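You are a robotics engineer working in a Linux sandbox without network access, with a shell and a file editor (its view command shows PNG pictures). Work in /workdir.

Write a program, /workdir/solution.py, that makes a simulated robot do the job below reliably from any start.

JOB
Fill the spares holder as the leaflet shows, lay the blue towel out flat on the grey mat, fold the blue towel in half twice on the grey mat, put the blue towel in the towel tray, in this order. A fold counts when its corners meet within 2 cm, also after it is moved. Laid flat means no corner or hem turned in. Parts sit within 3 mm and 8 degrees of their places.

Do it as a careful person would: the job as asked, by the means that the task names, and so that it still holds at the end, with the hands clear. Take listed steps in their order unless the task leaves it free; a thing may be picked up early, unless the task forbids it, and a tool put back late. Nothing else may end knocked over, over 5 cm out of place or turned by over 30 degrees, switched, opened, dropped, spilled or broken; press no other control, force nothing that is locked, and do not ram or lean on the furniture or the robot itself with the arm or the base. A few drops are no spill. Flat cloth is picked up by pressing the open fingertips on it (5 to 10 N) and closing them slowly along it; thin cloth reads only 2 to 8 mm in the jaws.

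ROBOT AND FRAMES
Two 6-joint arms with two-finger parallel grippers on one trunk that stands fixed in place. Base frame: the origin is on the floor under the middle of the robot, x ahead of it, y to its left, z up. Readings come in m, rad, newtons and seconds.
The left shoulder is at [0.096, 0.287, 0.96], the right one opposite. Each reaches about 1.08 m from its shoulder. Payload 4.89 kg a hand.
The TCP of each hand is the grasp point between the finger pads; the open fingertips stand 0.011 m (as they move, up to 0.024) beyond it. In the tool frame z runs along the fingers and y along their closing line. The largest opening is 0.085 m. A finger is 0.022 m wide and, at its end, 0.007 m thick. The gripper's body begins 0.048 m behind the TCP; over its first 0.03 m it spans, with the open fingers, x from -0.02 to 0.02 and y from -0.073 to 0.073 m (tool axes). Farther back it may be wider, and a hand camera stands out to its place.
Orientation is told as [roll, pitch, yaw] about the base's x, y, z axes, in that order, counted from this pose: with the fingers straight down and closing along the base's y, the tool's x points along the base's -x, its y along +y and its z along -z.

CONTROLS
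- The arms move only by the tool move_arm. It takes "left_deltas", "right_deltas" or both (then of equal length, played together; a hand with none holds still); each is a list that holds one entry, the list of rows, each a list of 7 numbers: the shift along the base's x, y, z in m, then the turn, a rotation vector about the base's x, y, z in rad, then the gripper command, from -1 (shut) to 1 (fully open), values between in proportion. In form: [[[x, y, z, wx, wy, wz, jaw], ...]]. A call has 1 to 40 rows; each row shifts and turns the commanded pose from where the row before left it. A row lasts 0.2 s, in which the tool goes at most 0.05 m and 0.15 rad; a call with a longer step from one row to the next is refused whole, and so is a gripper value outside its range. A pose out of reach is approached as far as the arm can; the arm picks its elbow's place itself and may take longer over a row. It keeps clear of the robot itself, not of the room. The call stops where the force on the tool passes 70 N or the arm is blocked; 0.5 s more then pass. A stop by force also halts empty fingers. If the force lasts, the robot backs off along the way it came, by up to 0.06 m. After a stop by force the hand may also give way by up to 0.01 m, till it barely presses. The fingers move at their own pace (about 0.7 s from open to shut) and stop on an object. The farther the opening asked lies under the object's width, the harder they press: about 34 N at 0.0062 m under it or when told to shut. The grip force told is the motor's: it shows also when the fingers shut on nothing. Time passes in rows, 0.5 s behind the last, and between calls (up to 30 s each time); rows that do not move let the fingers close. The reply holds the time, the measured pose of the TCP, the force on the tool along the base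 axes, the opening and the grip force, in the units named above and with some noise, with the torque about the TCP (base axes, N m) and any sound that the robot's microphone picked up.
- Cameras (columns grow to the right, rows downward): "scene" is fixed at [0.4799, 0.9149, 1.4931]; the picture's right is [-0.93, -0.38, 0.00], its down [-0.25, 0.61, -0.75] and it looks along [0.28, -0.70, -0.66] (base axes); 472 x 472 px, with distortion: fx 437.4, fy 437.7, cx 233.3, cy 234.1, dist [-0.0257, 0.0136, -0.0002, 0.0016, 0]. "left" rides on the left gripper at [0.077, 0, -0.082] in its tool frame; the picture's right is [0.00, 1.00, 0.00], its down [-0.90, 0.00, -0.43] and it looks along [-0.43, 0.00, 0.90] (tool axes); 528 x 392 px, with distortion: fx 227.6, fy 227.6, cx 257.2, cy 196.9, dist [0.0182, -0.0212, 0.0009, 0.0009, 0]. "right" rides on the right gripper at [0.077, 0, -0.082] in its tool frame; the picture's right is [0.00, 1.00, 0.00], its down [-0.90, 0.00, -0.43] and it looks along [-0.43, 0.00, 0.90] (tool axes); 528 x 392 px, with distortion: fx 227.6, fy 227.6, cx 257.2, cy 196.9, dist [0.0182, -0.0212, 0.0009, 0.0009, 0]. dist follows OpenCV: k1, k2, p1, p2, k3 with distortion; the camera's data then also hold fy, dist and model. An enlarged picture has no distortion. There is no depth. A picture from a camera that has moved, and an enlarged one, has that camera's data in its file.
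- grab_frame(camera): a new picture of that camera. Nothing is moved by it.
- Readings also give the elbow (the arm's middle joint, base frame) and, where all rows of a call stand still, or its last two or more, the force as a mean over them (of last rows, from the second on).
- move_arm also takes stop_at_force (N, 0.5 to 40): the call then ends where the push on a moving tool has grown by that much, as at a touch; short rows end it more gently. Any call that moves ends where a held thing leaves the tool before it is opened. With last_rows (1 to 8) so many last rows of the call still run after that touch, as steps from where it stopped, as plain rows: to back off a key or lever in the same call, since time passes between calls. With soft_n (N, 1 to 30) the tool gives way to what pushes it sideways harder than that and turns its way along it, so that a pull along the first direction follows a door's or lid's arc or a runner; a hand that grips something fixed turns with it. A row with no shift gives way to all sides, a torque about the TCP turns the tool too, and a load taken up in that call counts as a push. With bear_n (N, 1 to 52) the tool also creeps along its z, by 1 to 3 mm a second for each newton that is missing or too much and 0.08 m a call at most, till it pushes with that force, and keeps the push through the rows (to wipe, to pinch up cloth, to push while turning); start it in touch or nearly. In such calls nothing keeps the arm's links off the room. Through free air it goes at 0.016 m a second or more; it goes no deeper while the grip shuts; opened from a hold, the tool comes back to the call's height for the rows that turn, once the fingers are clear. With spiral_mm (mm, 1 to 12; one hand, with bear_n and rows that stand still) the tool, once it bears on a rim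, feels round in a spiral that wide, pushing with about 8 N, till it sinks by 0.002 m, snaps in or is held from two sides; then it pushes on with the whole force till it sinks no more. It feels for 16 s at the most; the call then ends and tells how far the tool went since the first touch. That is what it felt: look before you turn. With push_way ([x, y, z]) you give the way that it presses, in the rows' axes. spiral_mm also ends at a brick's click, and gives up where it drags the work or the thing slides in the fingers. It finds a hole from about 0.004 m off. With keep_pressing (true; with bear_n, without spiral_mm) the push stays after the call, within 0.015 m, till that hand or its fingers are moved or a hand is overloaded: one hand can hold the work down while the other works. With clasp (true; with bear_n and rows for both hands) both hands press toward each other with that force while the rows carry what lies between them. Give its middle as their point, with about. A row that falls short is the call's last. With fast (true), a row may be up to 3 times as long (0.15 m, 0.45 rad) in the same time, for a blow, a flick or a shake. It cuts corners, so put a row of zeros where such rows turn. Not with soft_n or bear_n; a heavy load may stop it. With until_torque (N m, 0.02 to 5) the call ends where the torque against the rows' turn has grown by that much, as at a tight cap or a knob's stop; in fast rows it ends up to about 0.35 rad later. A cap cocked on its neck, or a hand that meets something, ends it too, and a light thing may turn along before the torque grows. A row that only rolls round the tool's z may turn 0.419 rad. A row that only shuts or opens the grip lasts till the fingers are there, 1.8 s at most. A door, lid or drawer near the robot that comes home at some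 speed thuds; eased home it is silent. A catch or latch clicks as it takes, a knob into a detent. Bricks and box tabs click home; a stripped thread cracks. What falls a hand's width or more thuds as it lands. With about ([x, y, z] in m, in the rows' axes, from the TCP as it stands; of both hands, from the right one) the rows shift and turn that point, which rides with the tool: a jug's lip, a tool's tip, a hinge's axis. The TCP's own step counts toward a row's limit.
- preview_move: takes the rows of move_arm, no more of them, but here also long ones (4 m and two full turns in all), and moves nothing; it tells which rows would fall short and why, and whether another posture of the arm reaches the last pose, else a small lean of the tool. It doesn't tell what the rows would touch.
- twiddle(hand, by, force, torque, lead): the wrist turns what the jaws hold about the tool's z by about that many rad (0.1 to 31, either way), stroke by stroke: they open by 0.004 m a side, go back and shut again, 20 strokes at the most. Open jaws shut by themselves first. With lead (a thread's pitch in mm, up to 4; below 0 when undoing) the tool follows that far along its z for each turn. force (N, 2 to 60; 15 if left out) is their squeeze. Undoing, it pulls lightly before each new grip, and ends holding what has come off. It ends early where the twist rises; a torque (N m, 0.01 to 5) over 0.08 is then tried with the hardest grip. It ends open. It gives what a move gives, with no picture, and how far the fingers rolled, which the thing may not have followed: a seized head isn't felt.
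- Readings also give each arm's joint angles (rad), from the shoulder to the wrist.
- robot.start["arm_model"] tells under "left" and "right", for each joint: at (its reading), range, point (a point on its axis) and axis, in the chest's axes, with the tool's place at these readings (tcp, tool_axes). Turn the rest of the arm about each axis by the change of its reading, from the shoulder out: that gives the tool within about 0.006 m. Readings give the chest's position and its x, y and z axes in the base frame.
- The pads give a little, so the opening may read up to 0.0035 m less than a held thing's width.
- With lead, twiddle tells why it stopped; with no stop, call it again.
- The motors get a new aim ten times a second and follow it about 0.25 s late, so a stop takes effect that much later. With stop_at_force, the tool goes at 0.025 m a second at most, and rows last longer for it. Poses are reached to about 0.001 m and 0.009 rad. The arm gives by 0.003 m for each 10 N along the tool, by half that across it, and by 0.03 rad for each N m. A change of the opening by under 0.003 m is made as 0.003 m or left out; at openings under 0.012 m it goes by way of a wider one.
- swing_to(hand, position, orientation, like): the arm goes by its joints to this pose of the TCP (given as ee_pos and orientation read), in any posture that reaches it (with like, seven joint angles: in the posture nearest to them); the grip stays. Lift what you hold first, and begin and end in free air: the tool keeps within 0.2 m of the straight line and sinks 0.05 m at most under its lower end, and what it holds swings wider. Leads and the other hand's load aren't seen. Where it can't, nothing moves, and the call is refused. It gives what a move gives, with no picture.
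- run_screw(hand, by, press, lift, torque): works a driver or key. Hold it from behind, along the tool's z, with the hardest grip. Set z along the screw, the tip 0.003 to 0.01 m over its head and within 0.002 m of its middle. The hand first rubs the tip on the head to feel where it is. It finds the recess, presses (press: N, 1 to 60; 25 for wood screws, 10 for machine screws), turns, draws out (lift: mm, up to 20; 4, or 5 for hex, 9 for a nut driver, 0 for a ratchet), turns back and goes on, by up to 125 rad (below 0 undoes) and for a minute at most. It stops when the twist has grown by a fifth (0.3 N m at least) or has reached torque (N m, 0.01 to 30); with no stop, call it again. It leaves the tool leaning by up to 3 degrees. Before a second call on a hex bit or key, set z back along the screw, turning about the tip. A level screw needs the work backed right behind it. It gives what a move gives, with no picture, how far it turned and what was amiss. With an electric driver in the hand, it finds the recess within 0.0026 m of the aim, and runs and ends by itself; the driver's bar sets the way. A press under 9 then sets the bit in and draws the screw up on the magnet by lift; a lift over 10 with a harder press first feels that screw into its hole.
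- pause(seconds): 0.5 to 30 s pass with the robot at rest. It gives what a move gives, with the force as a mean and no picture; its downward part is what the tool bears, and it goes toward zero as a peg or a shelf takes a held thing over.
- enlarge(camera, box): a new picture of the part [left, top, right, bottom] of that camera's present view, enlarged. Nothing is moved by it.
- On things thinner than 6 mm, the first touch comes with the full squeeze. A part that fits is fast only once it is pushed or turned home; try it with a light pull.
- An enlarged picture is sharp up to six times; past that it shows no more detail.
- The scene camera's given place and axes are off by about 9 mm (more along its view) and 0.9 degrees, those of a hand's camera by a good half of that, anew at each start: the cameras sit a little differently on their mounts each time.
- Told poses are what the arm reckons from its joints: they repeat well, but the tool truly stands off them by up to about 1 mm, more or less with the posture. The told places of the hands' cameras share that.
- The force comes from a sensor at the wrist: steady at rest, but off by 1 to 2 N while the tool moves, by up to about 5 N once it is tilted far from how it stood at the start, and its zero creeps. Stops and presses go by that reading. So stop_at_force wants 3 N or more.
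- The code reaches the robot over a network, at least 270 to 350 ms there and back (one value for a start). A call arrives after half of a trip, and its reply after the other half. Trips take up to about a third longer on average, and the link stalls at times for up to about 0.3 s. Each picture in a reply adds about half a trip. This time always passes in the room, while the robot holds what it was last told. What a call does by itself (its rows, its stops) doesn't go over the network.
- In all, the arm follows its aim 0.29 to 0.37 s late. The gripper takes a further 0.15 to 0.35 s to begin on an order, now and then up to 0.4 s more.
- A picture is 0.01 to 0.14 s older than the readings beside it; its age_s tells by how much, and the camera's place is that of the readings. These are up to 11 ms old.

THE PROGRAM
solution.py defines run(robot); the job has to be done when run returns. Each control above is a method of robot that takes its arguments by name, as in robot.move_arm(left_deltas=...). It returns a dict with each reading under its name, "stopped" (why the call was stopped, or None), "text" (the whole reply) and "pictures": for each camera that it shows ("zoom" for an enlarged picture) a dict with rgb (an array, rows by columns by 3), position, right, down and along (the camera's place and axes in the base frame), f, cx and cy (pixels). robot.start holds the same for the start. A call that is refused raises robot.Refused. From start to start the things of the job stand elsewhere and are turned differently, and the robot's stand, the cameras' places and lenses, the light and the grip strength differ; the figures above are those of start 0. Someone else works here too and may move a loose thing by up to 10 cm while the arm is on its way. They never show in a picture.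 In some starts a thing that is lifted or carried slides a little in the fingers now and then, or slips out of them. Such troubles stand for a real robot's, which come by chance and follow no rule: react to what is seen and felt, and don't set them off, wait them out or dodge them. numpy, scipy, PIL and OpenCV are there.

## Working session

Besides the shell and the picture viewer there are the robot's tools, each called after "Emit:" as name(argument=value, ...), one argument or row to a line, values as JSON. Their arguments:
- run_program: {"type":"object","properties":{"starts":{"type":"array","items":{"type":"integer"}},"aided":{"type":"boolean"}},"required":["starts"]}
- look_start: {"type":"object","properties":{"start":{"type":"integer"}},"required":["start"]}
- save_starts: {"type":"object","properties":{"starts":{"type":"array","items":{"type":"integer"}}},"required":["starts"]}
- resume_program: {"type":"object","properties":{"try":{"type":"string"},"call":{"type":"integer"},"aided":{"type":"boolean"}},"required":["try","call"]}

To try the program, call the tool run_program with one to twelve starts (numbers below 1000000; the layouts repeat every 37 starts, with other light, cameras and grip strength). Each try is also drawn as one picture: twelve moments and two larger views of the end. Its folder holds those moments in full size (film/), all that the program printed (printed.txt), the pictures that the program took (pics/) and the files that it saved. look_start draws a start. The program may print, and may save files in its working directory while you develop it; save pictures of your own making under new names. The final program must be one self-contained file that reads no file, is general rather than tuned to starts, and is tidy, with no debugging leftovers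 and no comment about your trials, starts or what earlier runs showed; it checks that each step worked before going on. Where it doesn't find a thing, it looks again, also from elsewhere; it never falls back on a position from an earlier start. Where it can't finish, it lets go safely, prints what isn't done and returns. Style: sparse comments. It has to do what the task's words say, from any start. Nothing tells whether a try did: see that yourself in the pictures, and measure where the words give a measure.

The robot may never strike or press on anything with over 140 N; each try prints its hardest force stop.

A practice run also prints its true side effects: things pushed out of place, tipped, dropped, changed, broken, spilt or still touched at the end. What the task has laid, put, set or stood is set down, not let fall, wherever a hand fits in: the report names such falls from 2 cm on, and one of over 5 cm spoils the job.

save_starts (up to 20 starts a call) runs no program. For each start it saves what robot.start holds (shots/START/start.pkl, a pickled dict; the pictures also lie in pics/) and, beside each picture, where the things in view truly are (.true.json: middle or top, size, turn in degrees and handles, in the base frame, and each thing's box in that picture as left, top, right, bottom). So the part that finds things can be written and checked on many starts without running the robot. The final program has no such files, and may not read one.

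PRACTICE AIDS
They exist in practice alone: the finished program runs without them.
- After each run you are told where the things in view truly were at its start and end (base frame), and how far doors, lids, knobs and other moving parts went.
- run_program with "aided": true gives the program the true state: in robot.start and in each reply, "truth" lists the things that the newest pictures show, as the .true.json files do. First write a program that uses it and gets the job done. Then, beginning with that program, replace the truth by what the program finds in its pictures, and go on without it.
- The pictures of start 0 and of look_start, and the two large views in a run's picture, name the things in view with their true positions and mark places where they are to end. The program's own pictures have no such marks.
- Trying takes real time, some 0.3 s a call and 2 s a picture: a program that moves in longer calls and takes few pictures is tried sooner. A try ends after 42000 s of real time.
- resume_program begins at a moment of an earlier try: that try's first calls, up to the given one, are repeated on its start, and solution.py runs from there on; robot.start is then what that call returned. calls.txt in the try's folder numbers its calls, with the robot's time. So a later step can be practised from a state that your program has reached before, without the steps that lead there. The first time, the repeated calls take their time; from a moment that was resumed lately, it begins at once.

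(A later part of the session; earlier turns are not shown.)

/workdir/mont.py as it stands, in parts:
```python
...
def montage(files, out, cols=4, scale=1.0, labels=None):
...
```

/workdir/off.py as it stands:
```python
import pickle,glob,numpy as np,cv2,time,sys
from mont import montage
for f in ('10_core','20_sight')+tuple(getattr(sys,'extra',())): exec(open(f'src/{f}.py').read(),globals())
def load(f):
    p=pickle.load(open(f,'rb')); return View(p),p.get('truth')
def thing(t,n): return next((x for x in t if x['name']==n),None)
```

```bash
cd /workdir && cat src/40_cloth.py
```

```text
TOWEL = (0.275, 0.313)
FIRM, HELD = 0.0012, 0.0002
PINCH = 0.036


def blueness(rgb):
    f = cv2.GaussianBlur(rgb.astype(np.float32), (0, 0), 0.7)
    return (f[..., 2] - 0.5 * (f[..., 0] + f[..., 1])) / (f.mean(-1) + 12)


class Shape:
    """The towel's outline on the table."""

    def __init__(self, image, grid):
        self.image, self.grid = image, grid
        blue = blueness(image)
        strong = cv2.morphologyEx((blue > 0.3).astype(np.uint8), cv2.MORPH_OPEN, np.ones((5, 5)))
        labels, count = ndimage.label(strong)
        if not count:
            raise Trouble("no towel in view")
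        core = labels == 1 + np.argmax(np.bincount(labels.ravel())[1:])
        rim = ndimage.binary_dilation(core, iterations=6)
        around = ndimage.binary_dilation(rim, iterations=6) & ~rim
        level = 0.55 * np.median(blue[around]) + 0.45 * np.median(blue[core])
        mask = ((blue > level) & rim | core).astype(np.uint8)
        contour = max(cv2.findContours(mask, cv2.RETR_EXTERNAL, cv2.CHAIN_APPROX_NONE)[0], key=cv2.contourArea)
        self.mask = cv2.drawContours(np.zeros_like(mask), [contour], -1, 1, -1)
        self.outline = grid.place(contour[:, 0])
        self.share = self.mask.sum() * grid.cell ** 2 / np.prod(TOWEL)
        self.middle = grid.place(np.array(ndimage.center_of_mass(self.mask))[::-1])

    def tip(self, way, near=None, within=0.04):
        points = self.outline
        if near is not None:
            points = points[np.linalg.norm(points - near, axis=1) < within]
        return points[points @ way > (points @ way).max() - 0.0008].mean(0) if len(points) else None

    def nearest(self, point):
        return self.outline[np.argmin(np.linalg.norm(self.outline - point, axis=1))]

    def inward(self, point, radius=0.045):
        cells = self.grid.place(np.argwhere(self.mask)[:, ::-1])
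        return unit(cells[np.linalg.norm(cells - point, axis=1) < radius].mean(0) - point)

    def hems(self):
        """Straight stretches of the outline, each as (start, end), the cloth lying on its left."""
        points = self.outline
        if cv2.contourArea(points.astype(np.float32), True) < 0:
            points = points[::-1]
        nodes = cv2.approxPolyDP(points.astype(np.float32), 0.007, True)[:, 0].astype(float)
        return list(zip(nodes, np.roll(nodes, -1, 0)))

    def corners(self):
        """Square corners with straight sides: (place, way inward)."""
        found = []
        hems = self.hems()
        for (a, b), (_, c) in zip(hems, hems[1:] + hems[:1]):
            bend = wrap(bearing(c - b) - bearing(b - a))
            if abs(bend - np.pi / 2) < 0.4 and min(distance(a, b), distance(b, c)) > 0.035:
                way = unit(unit(a - b) + unit(c - b))
                found.append((self.tip(-way, b, 0.02), way))
        return found

    def quad(self):
        """The outline's tips toward the corners of the rectangle round it, anticlockwise."""
        box = cv2.boxPoints(cv2.minAreaRect(self.outline.astype(np.float32) * 1000)) / 1000
        box = box[np.argsort([bearing(b - box.mean(0)) for b in box])]
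        ways = [unit(unit(box[k] - box[k - 1]) + unit(box[k] - box[(k + 1) % 4])) for k in range(4)]
        return np.array([self.tip(way) for way in ways])

    def named(self):
        """The four tips by (near or far, hand)."""
        quad = self.quad()
        first = np.argmax(quad @ [1, 1])
        keys = (("far", "left"), ("near", "left"), ("near", "right"), ("far", "right"))
        return dict(zip(keys, np.roll(quad, -first, 0)))

    def hem_crossings(self):
        """Where the hems would meet at each tip of the quad."""
        quad, crossings = self.quad(), []
        for k, tip in enumerate(quad):
            normals, offsets = [], []
            for way in (unit(quad[k - 1] - tip), unit(quad[(k + 1) % 4] - tip)):
                along, aside = np.array([way, across(way)]) @ (self.outline - tip).T
                points = np.vstack([tip, tip + 0.1 * way, self.outline[(abs(along - 0.075) < 0.05) & (abs(aside) < 0.04)]])
                line = cv2.fitLine(np.float32(points * 1000), cv2.DIST_L1, 0, 0.01, 0.01).ravel()
                normals.append(across(line))
                offsets.append(across(line) @ line[2:] / 1000)
            crossings.append(np.linalg.lstsq(normals, offsets, rcond=None)[0])
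        return np.array(crossings)

    def shortfalls(self):
        """By how much the worst side and the worst tip fall short of a flat towel's."""
        ideal = self.hem_crossings()
        sides = np.linalg.norm(ideal - np.roll(ideal, 1, 0), axis=1)
        wanted = np.tile(TOWEL if sides[::2].sum() < sides[1::2].sum() else TOWEL[::-1], 2)
        return (wanted - sides).max(), max((tip - p) @ unit(ideal.mean(0) - p) for tip, p in zip(self.quad(), ideal))

    def is_flat(self):
        side, tip = self.shortfalls()
        return self.share > 0.97 and side < 0.012 and tip < 0.008


class TowelWork:
    """Ways of looking at the towel and of handling it."""

    def __init__(self, arms, bench):
        self.arms, self.bench = arms, bench
        self.mat, self.mat_z, self.table_z = bench.mat, bench.mat_z, bench.table_z
        self.grid = Grid(self.mat + [0.02, -0.17], np.array([0.29, 0.5]), 0.001)
        self.holding = set()

    def note(self, *a):
        pass

    def touching(self, hand, xy, z, yaw, width, lean=(0.0, 0.0)):
        """Fingertips at xy and z, leaning only so that both fingers stay level."""
        way = heading(yaw) * np.sign(heading(yaw) @ self.arms.outward(hand, xy))
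        p = self.arms.tips(hand, xy, z, yaw, lean, width, way)
        if np.hypot(*p[4:]) > 0.75:
            raise Trouble(f"the {hand} hand can't reach the towel")
        return p

    def level_yaw(self, hand, xy, yaw, width):
        """The yaw next to the wanted one at which the hand can touch down at xy."""
        radial = bearing(self.arms.outward(hand, xy))
        for turn in (0, 0.25, 0.5, 0.8, 1.6):
            tried = yaw + np.clip(wrap(radial - yaw, np.pi), -turn, turn)
            try:
                if np.hypot(*self.touching(hand, xy, self.mat_z, tried, width)[4:]) < 0.62:
                    break
            except Trouble:
                pass
        return tried

    def look_from(self, hand, offset, lean=0.25):
        arms, other = self.arms, OTHER[hand]
        leg = {hand: arms.tips(hand, self.mat + offset, self.table_z + 0.32, 0, (lean, 0)), hand + "_width": FULL_OPEN}
        if other not in self.holding:
            leg[other] = self.bench.aside(other)
        arms.move(leg)
        return arms.look(hand)

    def survey(self, hand="right", y=-0.1):
        """Look at the towel from above with an empty hand."""
        for offset in ((-0.13, y), (-0.16, -0.35 * (hand == "right")), (-0.16, 0.1)):
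            try:
                shape = Shape(self.look_from(hand, offset).plan(self.grid, self.mat_z + 0.002), self.grid)
            except Trouble:
                continue
            if shape.share > 0.1:
                self.note("survey", shape)
                return shape
        raise Trouble("the towel was not found")

    def close_up(self, hand, xy, half=0.06):
        """The towel's outline round a place under the hand, or None."""
        grid = Grid(xy, half, 0.0005)
        view = self.arms.look_at(hand, np.append(xy, self.mat_z), 130)
        try:
            return Shape(view.plan(grid, self.bench.floor(xy) + 0.002), grid)
        except Trouble:
            return None

    def look_at_tips(self, edges):
        """Hover over tips of the cloth, each given with its way inward and a yaw, and find them exactly."""
        arms = self.arms
        arms.move({**{h: arms.tips(h, tip + 0.01 * into, self.mat_z + 0.11, yaw) for h, (tip, into, yaw) in edges.items()},
                   **{h + "_width": 0.07 for h in edges}})
        found = {}
        for h, (tip, into, yaw) in edges.items():
            shape = self.close_up(h, tip)
            exact = shape and shape.tip(-into, tip, 0.028)
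            if exact is None or abs((exact - tip) @ into) > 0.02:
                raise Trouble("the towel is no longer where it lay")
            self.note("tip", h, exact, (exact - tip) * 1000)
            found[h] = (exact, into, yaw)
        return found

    def close_on(self, spots, width, creep):
        """Press the open fingertips down and close them; the hand moves by creep as they do."""
        arms = self.arms
        arms.move({**{h: arms.above(h, p, 0.05) for h, p in spots.items()}, **{h + "_width": width for h in spots}, "rows": 2},
                  {h: raised(p, 0.003) for h, p in spots.items()})
        arms.move({**{h: arms.aim[h] for h in spots}, "rows": 5}, bear_n=6)
        most = {h: shifted(arms.aim[h], creep[h] * (width - 0.013) / 2) for h in spots}
        shut = {h: shifted(most[h], creep[h] * 0.005) for h in spots}
        arms.move({**most, **{h + "_width": 0.013 for h in spots}, "gently": True, "rows": 4},
                  {**shut, **{h + "_width": 0.0 for h in spots}}, bear_n=6)
        arms.move({**{h: raised(arms.aim[h], 0.018) for h in spots}, "step": 0.009})
        self.holding |= {h for h in spots if arms.width(h) >= FIRM}
        self.note("grip", width, [(h, arms.width(h), round(float(np.hypot(*spots[h][4:])), 2)) for h in spots])

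    def gather(self, edges, depth, width, tilt=0.0):
        """One finger holds the cloth down at this depth from its edge; the other sweeps toward it.

        edges gives each hand the edge's point, the way inward and the yaw.
        """
        spots, creep = {}, {}
        for h, (edge, into, yaw) in edges.items():
            yaw = self.level_yaw(h, edge, yaw, width)
            creep[h] = across(heading(yaw)) * np.sign(across(heading(yaw)) @ into)
            middle = edge + into * depth - creep[h] * width / 2
            spots[h] = self.touching(h, middle, float(self.bench.floor(edge)), yaw, width, creep[h] * tilt)
        self.close_on(spots, width, creep)

    def scoop(self, edges, depth, layers=1):
        """Sweep the edge itself up from the mat."""
        self.gather(edges, depth, depth + 0.015, 0.07 if layers == 1 else 0.11)

    def nip(self, edges):
        """Pinch up a ridge just inside each tip, which spares the tip."""
        for width in (PINCH - 0.004, PINCH + 0.006, PINCH + 0.015):
            wanted = {h: edge for h, edge in edges.items() if h not in self.holding}
            if wanted:
                self.gather(self.look_at_tips(wanted), width + 0.012, width)
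        if set(edges) - self.holding:
            raise Trouble("a tip of the towel would not be picked up")

    def take_tip(self, hand, tip, into):
        radial = bearing(self.arms.outward(hand, tip))
        self.nip({hand: (tip, into, radial + np.clip(wrap(bearing(into) + SIDE[hand] * np.pi / 2 - radial), -2.7, 2.7))})

    def carry(self, *legs):
        stopped = self.arms.move(*legs)
        lost = {h for h in self.holding if self.arms.width(h) < HELD}
        self.holding -= lost
        if lost or stopped:
            raise Trouble(f"the towel slipped from the {lost.pop()} hand" if lost else stopped)

    def let_go(self, *hands):
        arms = self.arms
        arms.move({h + "_width": 0.035 for h in hands})
        arms.move({**{h: arms.above(h, arms.aim[h], 0.09) for h in hands}, **{h + "_width": 0.035 for h in hands}})
        self.holding -= set(hands)

    def spread(self, ways):
        """Press down and open, which draws the pinched ridge flat; each hand moves its way as it opens."""
        arms = self.arms
        spots = {h: fingertips(arms.aim[h])[:2] - 0.008 * way for h, way in ways.items()}
        arms.move({**{h: self.touching(h, xy, self.bench.floor(xy) + 0.004, arms.aim[h][3], 0.0) for h, xy in spots.items()}, "step": 0.007})
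        arms.move({**{h: arms.aim[h] for h in ways}, "rows": 4}, bear_n=4)

        def opened(w, more=0.0):
            return {**{h: shifted(arms.aim[h], way * (w / 2 + more)) for h, way in ways.items()}, **{h + "_width": w for h in ways}}

        arms.move(opened(0.013), {**opened(PINCH + 0.003), "gently": True, "rows": 4}, {**opened(PINCH + 0.003, 0.008), "rows": 3}, bear_n=4)
        arms.move({**{h: raised(arms.aim[h], 0.015) for h in ways}, "step": 0.008}, {h: arms.above(h, arms.aim[h], 0.08) for h in ways})
        self.holding -= set(ways)

    def wipe_out(self, ways, depth, z):
        """Open, tip the held edge outward with the inner finger and pat it down on height z."""
        arms = self.arms
        ends = {h: fingertips(arms.aim[h])[:2] + way * (depth + 0.004) for h, way in ways.items()}

        def at(dz):
            return {h: arms.tips(h, ends[h], z + dz, lean=arms.aim[h][4:], width=0.016) for h in ways}

        arms.move({h + "_width": 0.016 for h in ways})
        arms.move({**at(0.005), "step": 0.012}, {**at(0), "rows": 2}, {**at(0.07), "step": 0.035})
        self.holding -= set(ways)

    def drag(self, strokes):
        """Press the closed fingertips on the cloth and slide it from one place to another."""
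        arms = self.arms
        spots = {}
        for h, (start, end) in strokes.items():
            lean = max((arms.tips(h, xy, self.mat_z)[4:] for xy in (start, end)), key=np.linalg.norm)
            spots[h] = arms.tips(h, start, self.bench.floor(start) + 0.003, wrap(bearing(arms.outward(h, start)), np.pi), lean)
        arms.move({**{h: arms.above(h, p, 0.06) for h, p in spots.items()}, **{h + "_width": 0.0 for h in spots}}, spots)
        arms.move({**spots, "rows": 5}, {**{h: shifted(spots[h], b - a) for h, (a, b) in strokes.items()}, "step": 0.008}, bear_n=3)
        arms.move({h: arms.above(h, arms.aim[h], 0.06) for h in spots})

    def set_down(self):
        """Whatever the hands may still hold is drawn out on the mat and let go."""
        arms = self.arms
        shut = [h for h in HANDS if arms.opening[h] < 0.012]
        for h in set(HANDS) - set(shut):
            arms.move({h: raised(arms.aim[h], max(0.0, self.mat_z + 0.15 - arms.aim[h][2]))}, {h: self.bench.aside(h)})
        if any(h in self.holding or arms.aim[h][2] > self.mat_z + 0.06 for h in shut):
            y = {h: self.mat[1] + (SIDE[h] * 0.12 if len(shut) == 2 else -0.02) for h in shut}
            arms.move({h: arms.tips(h, (self.mat[0] + 0.03, y[h]), max(fingertips(arms.aim[h])[2], self.mat_z + 0.08), 0) for h in shut})
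            arms.move({h: arms.tips(h, (self.mat[0] - 0.14, y[h]), self.mat_z + 0.018, 0) for h in shut})
        if shut:
            self.let_go(*shut)

    def diagonals(self, corners, end):
        other = "near" if end == "far" else "far"
        return {h: unit(unit(corners[other, h] - corners[end, h]) + unit(corners[end, OTHER[h]] - corners[end, h])) for h in HANDS}

    def corner_edges(self, corners, end):
        """Both near or both far corners; each hand's yaw points along the pads toward their hem."""
        turn = 1 if end == "far" else -1
        return {h: (corners[end, h], way, wrap(bearing(way) + turn * SIDE[h] * np.pi / 2)) for h, way in self.diagonals(corners, end).items()}

    def lay(self, goals, way, run, drop, leans=None, low=0.022):
        """Glide the hanging towel this way onto the mat, its lower hem trailing, till the fingertips are at their goals."""
        def at(back, height, step=0.03):
            return {**{h: self.arms.tips(h, xy - way * back, self.mat_z + height, lean=leans[h] if leans else (0, 0)) for h, xy in goals.items()}, "step": step}

        self.carry(at(run, drop + 0.02), {**at(run, drop + 0.02), "rows": 3}, at(run - 0.07, drop - 0.035, 0.02),
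                   at(0.04, low + 0.018), at(0, low, 0.015))


class Spreading(TowelWork):
    """Lays the towel out flat on the mat."""

    def trail(self):
        """Let the towel hang from the right hand and draw it out along the table."""
        arms, top = self.arms, 0.455
        here = arms.aim["right"][:2]

        def at(x, y, height):
            return {"right": arms.tips("right", self.mat + [x, y], self.table_z + height, 0.0), "step": 0.04}

        self.carry({"right": arms.tips("right", ((here[0] + self.mat[0] - 0.09) / 2, here[1]), self.table_z + 0.28)},
                   at(-0.08, -0.1, top), at(-0.05, 0.08, top), {**at(-0.05, 0.08, top), "rows": 3}, at(-0.05, 0.0, top - 0.06),
                   at(-0.07, -0.18, 0.24), at(-0.1, -0.38, 0.05), at(-0.1, -0.42, 0.012))

    def pair(self, x, z, span, yaws, y=0.0):
        return {h: self.arms.tips(h, (x, self.mat[1] + y + SIDE[h] * span / 2), z, yaws[h]) for h in HANDS}

    def hang(self, x, z, span, most, yaws, y=0.0, wanted=3.0):
        """Lift the towel and draw the hands apart until it pulls with the wanted force; returns their span."""
        arms = self.arms

        def pull_at(span):
            self.carry(self.pair(x, z, span, yaws, y), {**self.pair(x, z, span, yaws, y), "rows": 2})
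            return (arms.force("right")[1] - arms.force("left")[1]) / 2

        now = min(span, distance(*(fingertips(arms.aim[h])[:2] for h in HANDS)))
        self.carry({h: arms.above(h, arms.aim[h], 0.1) for h in HANDS}, self.pair(x, z, now, yaws, y))
        slack = pull_at(span)
        while span < most:
            span += 0.012
            pull = pull_at(span) - slack
            if pull > 1.2:
                span += (wanted - pull) / 400
                break
        self.note("span", span)
        return span

    def lay_along(self, start, end, drop, span, y=0.0):
        goals = {h: self.mat + [end, y + SIDE[h] * span / 2] for h in HANDS}
        self.lay(goals, np.array([np.sign(end - start), 0]), abs(end - start), drop)

    def open_out(self, shape):
        """From a heap to nearly flat: find a corner, then the diagonal, then take the top layer's corner."""
        arms = self.arms
        tips = [tip for tip, _ in shape.corners()] or shape.outline
        tip = max(tips, key=lambda p: distance(p, shape.middle) - 2 * max(distance(p, arms.root["right"][:2]) - 0.97, 0))
        for _ in range(4):
            arms.move({"left": self.bench.aside("left")})
            self.take_tip("right", tip, shape.inward(tip))
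            self.trail()
            shape = self.survey("left", 0.0)
            held = fingertips(arms.aim["right"])[:2]
            tip = shape.outline[np.argmax(np.linalg.norm(shape.outline - held, axis=1))]
            length = distance(tip, held)
            self.note("length", length)
            if length > 0.335:
                break
            self.spread({"right": np.array([0, -1.0])})
        else:
            raise Trouble("no corner of the towel was found")
        self.take_tip("left", tip, shape.inward(tip))
        yaws = {h: 0.0 for h in HANDS}
        span = self.hang(self.mat[0] + 0.02, self.mat_z + 0.24, min(length - 0.05, 0.325), 0.385, yaws, -0.02, 1.5)
        self.lay_along(0.1, -0.164, 0.21, span, -0.02)
        self.spread({"left": np.array([0, 1.0])})
        shape = self.survey("left", 0.05)
        apex = shape.tip(np.array([1.0, 0]))
        band = shape.outline[shape.outline[:, 0] > apex[0] - 0.03]
        overlap = np.array([apex[0] + 0.03 - np.ptp(band[:, 1]) / 2, (band[:, 1].min() + band[:, 1].max()) / 2])
        for width in (PINCH + 0.005, PINCH + 0.015):
            if "left" not in self.holding:
                self.gather({"left": (overlap, np.array([-1.0, 0]), -np.pi / 2)}, width + 0.012, width)
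        if "left" not in self.holding:
            raise Trouble("the top layer would not be pinched")
        yaws = {h: -SIDE[h] * np.pi / 4 for h in HANDS}
        span = self.hang(self.mat[0] - 0.1, self.mat_z + 0.34, 0.18, 0.3, yaws)
        self.lay_along(-0.19, 0.119, 0.29, span)
        self.spread({h: unit([1, SIDE[h]]) for h in HANDS})

    def take_hem(self, corners, end):
        """Pinch a ridge across the near or far hem next to each of its corners."""
        edges = {h: (tip, way, 0.0) for h, (tip, way, _) in self.corner_edges(corners, end).items()}
        for width in (PINCH, PINCH + 0.01):
            edges.update(self.look_at_tips({h: edges[h] for h in HANDS if h not in self.holding}))
            hem = unit(edges["left"][0] - edges["right"][0])
            inward = across(hem) * (1 if end == "far" else -1)
            self.gather({h: (tip + 0.013 * inward, -SIDE[h] * hem, bearing(hem) - np.pi / 2) for h, (tip, _, _) in edges.items() if h not in self.holding},
                        width + 0.009, width)
            if len(self.holding) == 2:
                return
        raise Trouble("a corner of the towel would not be picked up")

    def lay_again(self, shape, end):
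        """Hang the towel by its near or far hem and lay it down anew."""
        corners, way = shape.named(), 1 if end == "far" else -1
        self.take_hem(corners, end)
        inset, seen = PINCH + 0.009, distance(corners[end, "left"], corners[end, "right"])
        start = -way * 0.17
        span = self.hang(self.mat[0] + start + way * 0.08, self.mat_z + 0.35, min(seen - 0.012, 0.29) - 2 * inset, 0.335 - 2 * inset, {h: 0.0 for h in HANDS}, -0.01)
        length = TOWEL[int(span + 2 * inset < 0.302)]
        self.lay_along(start, way * (length / 2 - 0.013) - 0.01, length - 0.015, span, -0.01)
        self.spread({h: np.array([0, SIDE[h]]) for h in HANDS})

    def on_mat(self, shape):
        return np.abs(shape.outline - self.mat).max() < MAT / 2 + 0.002

    def lay_flat(self, rounds=10):
        for _ in range(rounds):
            try:
                shape = self.survey()
                if shape.is_flat() and self.on_mat(shape):
                    return shape
                if shape.share > 0.62:
                    self.lay_again(shape, self.end)
                else:
                    self.open_out(shape)
            except Trouble as trouble:
                print("towel:", trouble)
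                self.note("trouble", str(trouble))
                self.set_down()
        raise Trouble("the towel is not laid flat")
```

```bash
cd /workdir && cat src/50_fold.py src/dev.py exp/e19.py exp/e16.py build.sh
```

```text
class Folding(TowelWork):
    """Folds the flat towel twice and brings it to the tray."""

    def pinch(self, grips):
        """Pinch up a ridge at each place, along its yaw."""
        for width in (PINCH + 0.006, PINCH + 0.016):
            spots = {h: self.touching(h, xy, self.mat_z, yaw, width) for h, (xy, yaw) in grips.items() if h not in self.holding}
            if spots:
                self.close_on(spots, width, {h: np.zeros(2) for h in spots})
        if set(grips) - self.holding:
            raise Trouble("the towel would not be pinched")

    def first_fold(self, shape):
        """Lift the towel by its middle line, so that the halves fall together, and lay it down."""
        arms, corners = self.arms, shape.named()
        ends = {h: (corners["near", h] + corners["far", h]) / 2 for h in HANDS}
        line = unit(ends["left"] - ends["right"])
        grips = {h: (xy + line * (line @ (shape.nearest(xy) - xy) - SIDE[h] * 0.014), bearing(-SIDE[h] * line)) for h, xy in ends.items()}
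        arms.move({h: arms.tips(h, xy, self.mat_z + 0.12, yaw) for h, (xy, yaw) in grips.items()})
        self.pinch(grips)
        self.note("peek", HANDS)
        span = distance(grips["left"][0], grips["right"][0]) + 0.004
        drop = distance(corners["near", "left"], corners["far", "left"]) / 2 - 0.015
        self.carry({**{h: arms.tips(h, xy + SIDE[h] * line * 0.002, self.mat_z + drop + 0.02) for h, (xy, _) in grips.items()}, "step": 0.025},
                   {h: arms.tips(h, self.mat + [-0.1, SIDE[h] * span / 2], self.mat_z + drop + 0.02, -SIDE[h] * np.pi / 2) for h in HANDS})
        self.note("peek", HANDS)
        self.lay({h: self.mat + [-0.015, SIDE[h] * span / 2] for h in HANDS}, np.array([1.0, 0]), 0.2, drop, low=0.006)
        self.wipe_out({h: np.array([1.0, 0]) for h in HANDS}, 0.016, self.mat_z + 0.003)

    def lean(self, hand, lean):
        """Lean the hand about its fingertips."""
        tips = fingertips(self.arms.aim[hand])
        self.carry({hand: self.arms.tips(hand, tips[:2], tips[2], lean=lean)})

    def second_fold(self, shape, depth=0.034, offset=0.008):
        """As the first; one hand scoops both hems up in their middle, the other pinches the crease."""
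        arms, corners = self.arms, shape.named()
        far = "left" if self.mat[1] > 0 else "right"
        near = OTHER[far]
        hem = unit(corners["near", "left"] - corners["near", "right"])
        line = -across(hem)
        middles = {end: (corners[end, "left"] + corners[end, "right"]) / 2 for end in ("near", "far")}
        middles = {end: xy + line * (line @ (shape.nearest(xy) - xy)) for end, xy in middles.items()}
        edge, crease = middles["near"] + offset * hem, middles["far"] - 0.012 * line
        yaws = {near: bearing(line) - SIDE[near] * np.pi / 2, far: arms.roll_limit(far, crease, bearing(line) - SIDE[far] * np.pi)}
        arms.move({far: self.bench.aside(far)}, {near: arms.tips(near, edge, self.mat_z + 0.12, yaws[near])})
        self.scoop({near: (edge, line, yaws[near])}, depth, 2)
        self.note("peek", [near])
        if arms.width(near) < HELD:
            raise Trouble("the towel's hems would not be picked up")
        self.holding.add(near)
        leans = {near: (0.7, 0.0), far: (0.0, 0.0)}
        self.lean(near, leans[near])
        arms.move({far: arms.tips(far, crease + [0, SIDE[far] * 0.12], self.mat_z + 0.16, yaws[far])}, {far: arms.tips(far, crease, self.mat_z + 0.08)})
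        self.pinch({far: (crease, yaws[far])})
        self.note("peek", HANDS)
        drop = distance(corners["near", "left"], corners["near", "right"]) / 2 - 0.005
        span = line @ (crease - edge) - depth + 0.003
        x = {near: self.mat[0] - 0.12, far: self.mat[0] - 0.12 + span}
        goals = {h: np.array([x[h], self.mat[1] - 0.08 + offset * (h == near)]) for h in HANDS}
        yaws = {near: -SIDE[near] * np.pi / 2, far: arms.roll_limit(far, goals[far], -SIDE[far] * np.pi)}
        self.carry({**{h: arms.tips(h, fingertips(arms.aim[h])[:2], self.mat_z + drop + 0.02, lean=leans[h]) for h in HANDS}, "step": 0.025},
                   {h: arms.tips(h, goals[h] + [0, 0.12], self.mat_z + drop + 0.02, yaws[h], leans[h]) for h in HANDS})
        self.note("peek", HANDS)
        self.lay(goals, np.array([0, -1.0]), 0.2, drop, leans, 0.01)
        self.note("peek", HANDS)
        self.wipe_out({far: np.array([0, -1.0])}, 0.016, self.mat_z + 0.006)
        arms.move({far: shifted(arms.aim[far], (0, SIDE[far] * 0.12), 0.08)}, {far: self.bench.aside(far)})
        arms.move({near + "_width": 0.016}, {near: shifted(arms.aim[near], (-0.03, 0), 0.03), "step": 0.015}, {near: raised(arms.aim[near], 0.12)})
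        self.holding.clear()

    def find_tray(self):
        grid = Grid(self.mat + [0.12, -0.38], np.array([0.26, 0.3]), 0.002)
        for offset in ((-0.02, -0.33), (0.02, -0.42), (-0.08, -0.25)):
            view = self.look_from("right", offset, 0.3)
            middle, score = find_rectangle([view], grid, self.table_z + TRAY_RIM, TRAY)
            self.note("tray", middle, score)
            if score > 0.4:
                return middle, view
        raise Trouble("the tray was not found")

    def to_tray(self, shape, tray, depth=0.04):
        """Draw the folded towel by its closed corner over the rim, so that it keeps its shape."""
        arms, corners = self.arms, shape.named()
        into = self.diagonals(corners, "far")["right"]
        edges = self.look_at_tips({"right": (corners["far", "right"], into, bearing(into) - np.pi / 2)})
        self.scoop(edges, depth, 4)
        if "right" not in self.holding:
            raise Trouble("the folded towel would not be picked up")
        start = edges["right"][0] + into * depth
        goal = tray - into * (distance(corners["far", "right"], corners["near", "left"]) / 2 + 0.008 - depth)
        way, length = unit(goal - start), distance(goal, start)
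        path = ((length - 0.08, 0.05), (0.26, 0.075), (0.12, 0.065), (0.03, 0.03), (0, 0.02))
        self.carry(*({"right": arms.tips("right", goal - way * min(back, length), self.table_z + height), "step": 0.025} for back, height in path))
        self.wipe_out({"right": -into}, depth - 0.008, self.table_z + 0.013)


import time, pickle, json
class Spy:
    def __init__(s, robot):
        s._r = robot; s.start = robot.start; s.Refused = robot.Refused; s.n = 0; s.t0 = time.time()
        s.f = open('log.txt', 'w'); s.truth = robot.start.get('truth', [])
    def log(s, *a):
        print(*a, file=s.f); s.f.flush()
    def thing(s, name):
        for t in s.truth:
            if t['name'] == name: return t
    def __getattr__(s, name):
        fn = getattr(s._r, name)
        def call(**kw):
            s.n += 1
            try: r = fn(**kw)
            except s.Refused as e:
                s.log(s.n, name, 'REFUSED', e); raise
            s.truth = r.get('truth', s.truth)
            msg = f"{s.n} {name} wall {time.time()-s.t0:.0f}"
            if 't' in r:
                msg += f" t {r['t']}"
                for h in ('left', 'right'):
                    if h + '_deltas' in kw or name == 'pause':
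                        msg += f" | {h[0]} {r[h+'_ee_pos']} F {r[h+'_ft_force']} w {r[h+'_gripper_width']}"
                msg += ' ' + str({k: v for k, v in kw.items() if 'deltas' not in k} or '')
                extra = [l for l in r['text'].split('\n') if not l.startswith(('t:', 'left_', 'right_', 'chest', 'left joints', 'right joints'))]
                if r['stopped']: msg += ' STOP ' + r['stopped'][:200]
                elif extra: msg += ' TEXT ' + ' / '.join(extra)[:200]
            t = s.thing('blue towel')
            if t and 'truth' in r and r.get('pictures'): msg += f" towel {t['own_corners']} open {t['lies_open']} top {t['top_z']}"
            s.log(msg)
            for cam, p in r.get('pictures', {}).items():
                pickle.dump(dict(p, truth=r.get('truth')), open(f'p{s.n:03d}_{kw.get("camera")}_{cam}.pkl', 'wb'))
            return r
        return call
def dump(name, img, marks=(), grid=None):
    img = np.ascontiguousarray(img).copy()
    if img.ndim == 2: img = np.dstack([img.astype(np.uint8) * 255] * 3)
    for k, m in enumerate(marks):
        c = tuple(int(v) for v in (grid.pixel(m) if grid else m))
        cv2.circle(img, c, 4, (255, 0, 0), 1); cv2.putText(img, str(k), (c[0] + 5, c[1]), 0, 0.45, (255, 255, 0))
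    cv2.imwrite(f'd_{name}.png', img[..., ::-1])
def dev_note(self, kind, *a):
    r = self.arms.robot
    t = r.thing('blue towel')
    if kind == 'survey':
        s = a[0]; q = s.quad(); img = s.image.copy()
        cv2.polylines(img, [np.int32([s.grid.pixel(h[0]) for h in s.hems()])], True, (0, 255, 0), 1)
        c0 = int(np.clip(s.grid.pixel(s.middle)[0] - 260, 0, img.shape[1] - 520))
        for k, m in enumerate(t['own_corners'] if t else []):
            c = tuple(np.int32(s.grid.pixel(m))); cv2.circle(img, c, 4, (255, 0, 0), 1); cv2.putText(img, str(k), (c[0] + 5, c[1]), 0, 0.5, (255, 255, 0))
        dump(f'{r.n:03d}', img[80:, c0:c0 + 520])
        msg = f'# survey {r.n} share {s.share:.3f} truth {t and t["lies_open"]}'
        if s.share > 0.8:
            ideal = s.hem_crossings(); k = np.argmax(ideal @ [1, 1]); ideal = np.roll(ideal, -k, 0)
            for p, tip in zip(ideal, np.roll(q, -k, 0)):
                c = min(np.array(t['own_corners']), key=lambda c: distance(c[:2], p)) if t else np.array([*p, 0.744])
                msg += ' | %.0f/%.0f z%.0f' % ((tip - p) @ unit(ideal.mean(0) - p) * 1000, distance(c[:2], p) * 1000, (c[2] - .744) * 1000)
            msg += f' {np.round(np.linalg.norm(ideal - np.roll(ideal, 1, 0), axis=1) * 1000).astype(int)} skew {(distance(*ideal[::2]) - distance(*ideal[1::2])) * 1000:.0f} mid {np.round((q.mean(0) - self.mat) * 1000).astype(int)} {"FLAT" * bool(s.is_flat())}'
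        r.log(msg)
    elif kind == 'peek':
        for h in a[0]: self.arms.look_at(h, fingertips(self.arms.aim[h]) - [0, 0, 0.01], 130)
    elif kind == 'result':
        c = np.array(t['own_corners']) if t else np.zeros((4, 3)); ref = a[1]
        r.log('# result', a[0], r.n, 'gaps', sorted(int(round(distance(p, q) * 1000)) for p, q in itertools.combinations(c, 2)), [np.round((p - [*min(ref, key=lambda x: distance(x, p[:2])), self.mat_z]) * 1000).astype(int).tolist() for p in c])
    else:
        extra = []
        if kind == 'tip' and t: extra = ['true', np.round(min((np.array(c)[:2] - a[1] for c in t['own_corners']), key=np.linalg.norm) * 1000)]
        if kind == 'tray' and r.thing('towel tray'): extra = ['true', np.round((np.array(r.thing('towel tray').get('top', r.thing('towel tray').get('centre')))[:2] - a[0]) * 1000)]
        r.log('#', kind, r.n, *[np.round(v, 4 if np.max(np.abs(v)) < 1.3 else 1) if isinstance(v, (float, np.floating, np.ndarray)) else v for v in a], *extra)
TowelWork.note = dev_note
def log_bench(B):
    A = B.arms
    A.robot.log('# mounts', {h: np.round(m, 5).tolist() for h, m in A.mount.items()}, 'grey', {h: g.tolist() for h, g in B.grey.items()}, 'mat', B.mat.tolist())
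def resume(robot, run):
    import re
    spy = Spy(robot); st = dict(robot.start)
    if 'chest position' not in st or 'left_gripper_width' not in st:
        st.update(robot.pause(seconds=0.5))
    st.setdefault('arm_model', {'left': {'point': [[0.06, 0.42, 0]]}, 'right': {'point': [[0.06, -0.42, 0]]}})
    spy.start = st
    mounts, grey, mat = [eval(x) for x in re.match(r'# mounts (.*) grey (.*) mat (.*)', run).groups()]
    A = Arms(spy); A.mount = {h: np.array(m) for h, m in mounts.items()}
    B = Bench.__new__(Bench); B.arms = A; B.set_height(0.74); B.mat = np.array(mat); B.grey = grey
    return A, B
NAMES = {'wide torch cup': 'wide cup', 'gas lens': 'gas lens', 'small torch cup': 'small cup', 'torch back cap': 'back cap'}
def parts_note(self, kind, *a):
    r = self.arms.robot; T = [t for t in r.truth if t['name'] in NAMES]
    def err(name, xy):
        d = [np.array(t['centre'][:2]) - xy[:2] for t in T if NAMES[t['name']] == name]
        return np.round(min(d, key=np.linalg.norm) * 1000, 1).tolist() if d else None
    if kind == 'parts':
        r.log('# parts', r.n, [(p.kind.name[0], round(float(p.score), 2), 'up' if p.axis[2] > .5 else 'LYING', (lambda e: e if e is None or np.hypot(*e) > 4 else '')(err(p.kind.name, middle_of(p)))) for p in a[0]], np.round(self.middle - self.bench.mat, 4), np.round(self.turn, 4))
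    else:
        r.log('#', kind, r.n, *[np.round(v, 4 if abs(np.max(v)) < 1 else 2) if isinstance(v, (float, np.floating, np.ndarray)) else v for v in a], *(['err', err(a[0], a[1])] if kind == 'pick' else []))
HolderWork.note = parts_note
def folds(A, B, shape):
    F = Folding(A, B)
    F.first_fold(shape)
    shape = F.survey(); c = shape.named(); ref = [c['near', h] for h in HANDS]; F.note('result', 'fold1', ref)
    A.move({h: A.tips(h, c['near', h], B.mat_z + 0.11, 0) for h in HANDS} | {h + '_width': 0.07 for h in HANDS})
    for h in HANDS: F.close_up(h, c['near', h])
    F.second_fold(shape)
    shape = F.survey(); ref = [shape.named()['near', 'left']]; F.note('result', 'fold2', ref)
    A.move({'right': B.aside('right'), 'left': A.tips('left', ref[0], B.mat_z + 0.11, 0), 'left_width': 0.07}); F.close_up('left', ref[0])
    tray, _ = F.find_tray()
    F.to_tray(shape, tray)
    F.find_tray(); F.note('result', 'tray', [tray])
def run(robot):
    robot = Spy(robot); A = Arms(robot); B = Bench(A); log_bench(B)
    S = Spreading(A, B)
    try:
        lays = 0
        for _ in range(6):
            try:
                shape = S.survey()
                if shape.share > 0.93 and (lays >= 2 or lays and shape.is_flat()): break
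                if lays >= 3: raise RuntimeError
                if shape.share > 0.62: lays += 1; S.lay_again(shape, ('far', 'near')[lays % 2])
                else: S.open_out(shape)
            except Trouble as e: robot.log('# trouble', e); S.set_down()
        else: raise RuntimeError
        folds(A, B, shape)
    except (Trouble, RuntimeError) as e: print(e); robot.log('# trouble end', e)
def folds(A, B, shape):
    F = Folding(A, B)
    near = F.first_fold(shape); ref = list(near.values())
    A.move({h: A.tips(h, near[h], B.mat_z + 0.11, 0) for h in HANDS} | {h + '_width': 0.07 for h in HANDS})
    for h in HANDS: F.close_up(h, near[h])
    shape = F.survey(); F.note('result', 'fold1', ref)
    F.second_fold(shape)
    A.move({'left': A.tips('left', ref[0], B.mat_z + 0.11, 0), 'left_width': 0.07}); F.close_up('left', ref[0])
    shape = F.survey(); F.note('result', 'fold2', ref[:1])
    tray, _ = F.find_tray()
    F.to_tray(shape, tray)
    F.find_tray(); F.note('result', 'tray', [tray])
def run(robot):
    robot = Spy(robot); A = Arms(robot); B = Bench(A); log_bench(B)
    try:
        HolderWork(A, B).fill()
        S = Spreading(A, B)
        folds(A, B, S.lay_flat(5))
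    except Trouble as e: print(e); robot.log('# trouble end', e)
#!/bin/bash
cat src/[1-8]0_*.py src/dev.py "$@" > solution.py; python3 -c "import solution"; date
```

```bash
cd /workdir && cat plans.py fstrip.py crop.py lg.sh && ls runs | tail -30 && for s in 0 1 2 3; do grep -h '^#' runs/023_start$s/log.txt 2>/dev/null | grep -v mounts | cut -c1-170; echo; done | head -90
```

```text
import sys,glob,pickle,os,numpy as np,cv2
from mont import montage
ns={}; exec(open('src/10_core.py').read(),ns)
def load(f):
    p=pickle.load(open(f,'rb')); return ns['View'](p),p.get('truth')
def plan(f,half=0.215):
    v,t=load(f)
    if 'zoom' in f: return np.ascontiguousarray(v.rgb[::-1,::-1])
    tw=[x for x in t or [] if x['name']=='blue towel']
    mid=tw[0]['centre'][:2] if tw else v.on_level(np.array([262.,150]),0.745)
    g=ns['Grid'](mid,np.array([half,half]),0.001); im=v.plan(g,0.746).copy()
    for k,m in enumerate(tw[0]['own_corners'] if tw else []):
        c=tuple(np.int32(g.pixel(m))); cv2.circle(im,c,3,(255,0,0),1); cv2.putText(im,str(k),(c[0]+5,c[1]+12*(k%2)),0,0.45,(255,255,0))
    return im
if __name__=='__main__':
    if os.path.exists('view/a.png'): os.remove('view/a.png')
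    fs=[f for r in sys.argv[3:] for f in sorted(glob.glob('runs/'+r+'*/p[0-9]*.pkl'))]
    montage([plan(f) for f in fs],'view/a.png',int(sys.argv[1]),float(sys.argv[2]),[f[5:].replace('start','').split('.')[0][:13] for f in fs])
"""fstrip.py run:first:last ... -> zoom pictures with true corners"""
from off import *
import os
out=[]
for a in sys.argv[3:]:
    run,first,last=a.split(':')[:3]; hand=(a.split(':')+[''])[3]
    for f in sorted(glob.glob(f'runs/{run[:3]}_start{run[4:]}/p*_{hand}*_zoom.pkl')):
        n=int(f.split('/p')[1][:3])
        if not int(first)<=n<=int(last): continue
        v,tr=load(f); im=np.clip(v.rgb.astype(float)*1.5,0,255).astype(np.uint8)
        t=thing(tr or [],'blue towel')
        for c in t['own_corners'] if t else []: cv2.circle(im,tuple(np.int32(v.project(np.array(c)))),5,(255,0,0),2)
        out.append((np.ascontiguousarray(im[::-1,::-1]),run+' '+f.split('/p')[1][:7]))
if os.path.exists('view/a.png'): os.remove('view/a.png')
montage([s[0] for s in out],'view/a.png',int(sys.argv[1]),float(sys.argv[2]),[s[1] for s in out])
"""crop.py cols half run:n:hand:corner ... -> crops round a true corner"""
from off import *
import os
out=[]
for a in sys.argv[3:]:
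    run,n,hand=a.split(':')[:3]
    f=glob.glob(f'runs/{run[:3]}_start{run[4:]}/p{int(n):03d}_{hand}*.pkl')[0]
    v,tr=load(f); im=np.clip(v.rgb.astype(float)*1.5,0,255).astype(np.uint8)
    P=v.project(np.array(thing(tr,'blue towel')['own_corners'])); c=P[np.argmin(np.linalg.norm(P-np.array(im.shape[1::-1])/2,axis=1))]
    h=int(sys.argv[2]); k=200/h
    M=np.array([[-k,0,200+k*c[0]],[0,-k,200+k*c[1]]]); im=cv2.warpAffine(im,M,(400,400),flags=cv2.INTER_CUBIC)
    for p in P: cv2.circle(im,tuple(np.int32(M@[*p,1])),4,(255,0,0),1)
    out.append((im,a))
if os.path.exists('view/a.png'): os.remove('view/a.png')
montage([s[0] for s in out],'view/a.png',int(sys.argv[1]),1.0,[s[1] for s in out])
#!/bin/bash
sed -E 's/move_arm//; s/grab_frame/pic/; s/wall [0-9]+ //; s/, /,/g; s/ towel \[\[.*//; s/'"'"'//g; s/,up,\)/)/g' runs/$1*/log.txt | cut -c1-${2:-170}
021_start4
021_start5
021_start6
021_start7
021_start8
021_start9
022_start1
022_start12
022_start16
022_start17
022_start18
022_start20
022_start21
022_start22
022_start23
022_start24
022_start25
022_start26
023_start1
023_start16
023_start17
023_start18
023_start2
023_start20
023_start21
023_start3
023_start4
023_start5
023_start6
023_start7

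# survey 21 share 0.303 truth 0.28
# tip 24 right [ 0.8482 -0.1395] [ 2.7 -0.2] true [1. 0.]
# grip 28 0.032 [('right', 0.0025, 0.0)]
# survey 32 share 0.348 truth 0.4
# length 32 0.3562
# tip 34 left [0.76   0.0368] [2.  0.8] true [-1.  0.]
# grip 38 0.032 [('left', 0.002, 0.0)]
# span 45 0.3648
# survey 52 share 0.441 truth 0.46
# grip 56 0.041 [('left', 0.002, 0.0)]
# span 60 0.2002
# survey 67 share 0.783 truth 0.76
# tip 69 left [0.7708 0.2424] [-2.  -1.6] true [-3. -0.]
# tip 70 right [0.7588 0.0086] [-0.5    -0.4167] true [-1. -3.]
# grip 74 0.036 [('left', 0.002, 0.0), ('right', 0.0028, 0.0)]
# span 86 0.243
# survey 93 share 0.931 truth 0.94 | 8/22 z1 | 7/7 z2 | -0/3 z1 | 12/8 z1 [314 267 291 268] skew -27 mid [-17 -11] 
# tip 95 left [0.9829 0.2382] [-0.3  4.8] true [-14.  -3.]
# tip 96 right [ 0.9857 -0.0665] [4.3 0.8] true [ 2. -3.]
# grip 100 0.036 [('left', 0.0028, 0.1), ('right', 0.0028, 0.36)]
# span 106 0.2444
# survey 113 share 0.915 truth 0.92 | -9/10 z1 | 10/16 z1 | 4/2 z1 | 5/2 z1 [287 246 320 265] skew -33 mid [  6 -12] 
# tip 115 left [0.746  0.2465] [-1.8  1.3] true [-2. -0.]
# tip 116 right [ 0.7454 -0.0569] [-2.3  1.3] true [-0. -2.]
# grip 120 0.036 [('left', 0.0081, 0.0), ('right', 0.0028, 0.0)]
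# span 125 0.2355
# survey 132 share 0.946 truth 0.94 | 8/2 z1 | 6/3 z2 | -5/8 z1 | 6/2 z1 [310 272 274 267] skew -7 mid [-25 -16] 
# grip 137 0.042 [('left', 0.0025, 0.0), ('right', 0.0025, 0.0)]
# survey 147 share 0.507 truth 0.5
# result fold1 147 gaps [2, 7, 309, 310, 315, 316] [[-2, 0, 5], [-4, -1, 6], [-3, 2, 3], [1, -4, 2]]
# grip 155 0.049 [('right', 0.0028, 0.11)]
# grip 163 0.042 [('left', 0.0067, 0.0)]
# survey 177 share 0.329 truth 0.32
# result fold2 177 gaps [41, 50, 97, 106, 134, 149] [[140, 28, 31], [38, 28, 1], [-3, 0, 1], [131, 1, 1]]
# tray 181 [ 1.018 -0.244] 0.7769 true [ 3. -1.]
# tip 183 right [0.8561 0.0164] [-10.4  -5.8] true [-22. 114.]
# grip 187 0.055 [('right', 0.0031, 0.11)]
# tray 192 [ 1.02  -0.244] 0.7761 true [ 1. -1.]
# result tray 192 gaps [9, 50, 103, 111, 151, 159] [[52, 52, 1], [-56, 25, 5], [-98, -2, 2], [43, 53, 1]]

# survey 21 share 0.246 truth 0.26
# tip 24 right [ 0.7769 -0.3135] [ 1.4 -0.3] true [0. 2.]
# grip 28 0.032 [('right', 0.0024, 0.0)]
# survey 32 share 0.491 truth 0.49
# length 32 0.3363
# tip 34 left [ 0.7535 -0.1321] [2.5 0.9] true [-25. -10.]
# grip 38 0.032 [('left', 0.0029, 0.0)]
# span 44 0.332
# survey 51 share 0.485 truth 0.49
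# grip 55 0.041 [('left', 0.0029, 0.0)]
# span 58 0.1958
# survey 65 share 0.852 truth 0.82 | 23/78 z1 | 6/15 z12 | 3/2 z1 | 34/36 z1 [291 269 289 283] skew -2 mid [11 16] 
# tip 67 left [0.7075 0.1028] [ 0.5 -2.5] true [-4. -1.]
# tip 68 right [ 0.7043 -0.1712] [-0.5 -0. ] true [-1.  0.]
# grip 72 0.036 [('left', 0.0024, 0.0), ('right', 0.0029, 0.0)]
# span 80 0.2489
# survey 87 share 0.890 truth 0.88 | 10/31 z1 | 2/2 z10 | -2/5 z1 | 18/31 z2 [287 270 303 274] skew 14 mid [-15   5] 
# tip 89 left [0.9215 0.0943] [-6.5 -2.3] true [ -7. -13.]
# tip 90 right [ 0.9435 -0.1582] [-3.1 -1.2] true [-28. -26.]
# grip 94 0.036 [('left', 0.0019, 0.06), ('right', 0.0065, 0.04)]
# span 99 0.1818
# survey 106 share 0.800 truth 0.78
# tip 108 left [0.7365 0.0768] [0.5 1. ] true [-1.  0.]
# tip 109 right [ 0.714  -0.2011] [1.6 1.7] true [-0.  9.]
# grip 113 0.036 [('left', 0.0029, 0.0), ('right', 0.0024, 0.0)]
# span 119 0.218
# survey 126 share 0.914 truth 0.9 | 3/2 z1 | 2/5 z8 | 15/32 z2 | 7/6 z1 [304 267 278 268] skew -16 mid [-23  -8] 
# trouble end 

# survey 21 share 0.274 truth 0.28
# tip 24 right [ 0.8067 -0.3065] [ 2.2 -0.8] true [0. 1.]
# grip 28 0.032 [('right', 0.0021, 0.0)]
# survey 32 share 0.464 truth 0.48
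# length 32 0.3714
# tip 34 left [ 0.752  -0.0488] [0.  1.2] true [-2. -0.]
# grip 38 0.032 [('left', 0.0021, 0.0)]
# span 44 0.3678
# survey 51 share 0.600 truth 0.6
# grip 55 0.041 [('left', 0.0007, 0.0)]
# grip 59 0.051 [('left', 0.0071, 0.0)]
# span 68 0.2596
# survey 75 share 0.954 truth 0.93 | 7/43 z1 | 2/4 z1 | 6/4 z7 | 23/22 z1 [316 255 313 268] skew -1 mid [17 16] 
# tip 77 left [0.7235 0.173 ] [-0.2  2.8] true [-2. -1.]
# tip 78 right [ 0.7063 -0.1343] [-0.1429  0.2857] true [-2. -1.]
# grip 82 0.036 [('left', 0.0021, 0.0), ('right', 0.0021, 0.0)]
# span 88 0.248
# survey 95 share 0.996 truth 0.97 | -1/3 z7 | 22/24 z1 | 2/1 z2 | 9/14 z13 [316 270 311 273] skew -6 mid [-16 -20] 
# tip 97 left [0.941  0.1387] [0.     0.4167] true [-3. -2.]
# tip 98 right [ 0.9344 -0.1651] [-1.9  2.1] true [-4.  0.]
```

```bash
cd /workdir && cat mont.py off.py | head -60; cat > dm.py <<'EOF'
"""dm.py cols scale run:first:count ... -> montage of survey dumps"""
import sys,glob,os,cv2,numpy as np
from mont import montage
out=[]
for a in sys.argv[3:]:
    run,first,count=(a.split(':')+['0','99'])[:3] if a.count(':')==0 else a.split(':')
    fs=sorted(glob.glob(f'runs/{run[:3]}_start{run[4:]}/d_*.png'))[int(first):int(first)+int(count)]
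    for f in fs:
        im=cv2.imread(f)[...,::-1]
        out.append((np.clip(im.astype(float)*1.35,0,255).astype(np.uint8),run+' '+f.split('d_')[1][:-4]))
if os.path.exists('view/a.png'): os.remove('view/a.png')
montage([s[0] for s in out],'view/a.png',int(sys.argv[1]),float(sys.argv[2]),[s[1] for s in out])
EOF
python3 dm.py 5 0.72 023_1:0:5 023_2:0:5 023_3:0:5 023_4:0:5
```

```text
import os
if __name__=="__main__" and os.path.exists("view/a.png"): os.remove("view/a.png")
import sys, numpy as np
from PIL import Image, ImageDraw
def montage(files, out, cols=4, scale=1.0, labels=None):
    ims=[Image.open(f).convert('RGB') if isinstance(f,str) else Image.fromarray(f) for f in files]
    w=int(max(i.width for i in ims)*scale); h=int(max(i.height for i in ims)*scale)
    rows=(len(ims)+cols-1)//cols
    M=Image.new('RGB',(w*cols,h*rows))
    for k,i in enumerate(ims):
        i=i.resize((int(i.width*scale),int(i.height*scale)),Image.LANCZOS)
        d=ImageDraw.Draw(i); d.text((3,3),str(labels[k]) if labels else (files[k][-40:] if isinstance(files[k],str) else str(k)),fill=(255,255,0))
        M.paste(i,((k%cols)*w,(k//cols)*h))
    M.save(out)
if __name__=='__main__':
    montage(sys.argv[4:],sys.argv[1],int(sys.argv[2]),float(sys.argv[3]))
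import pickle,glob,numpy as np,cv2,time,sys
from mont import montage
for f in ('10_core','20_sight')+tuple(getattr(sys,'extra',())): exec(open(f'src/{f}.py').read(),globals())
def load(f):
    p=pickle.load(open(f,'rb')); return View(p),p.get('truth')
def thing(t,n): return next((x for x in t if x['name']==n),None)
```

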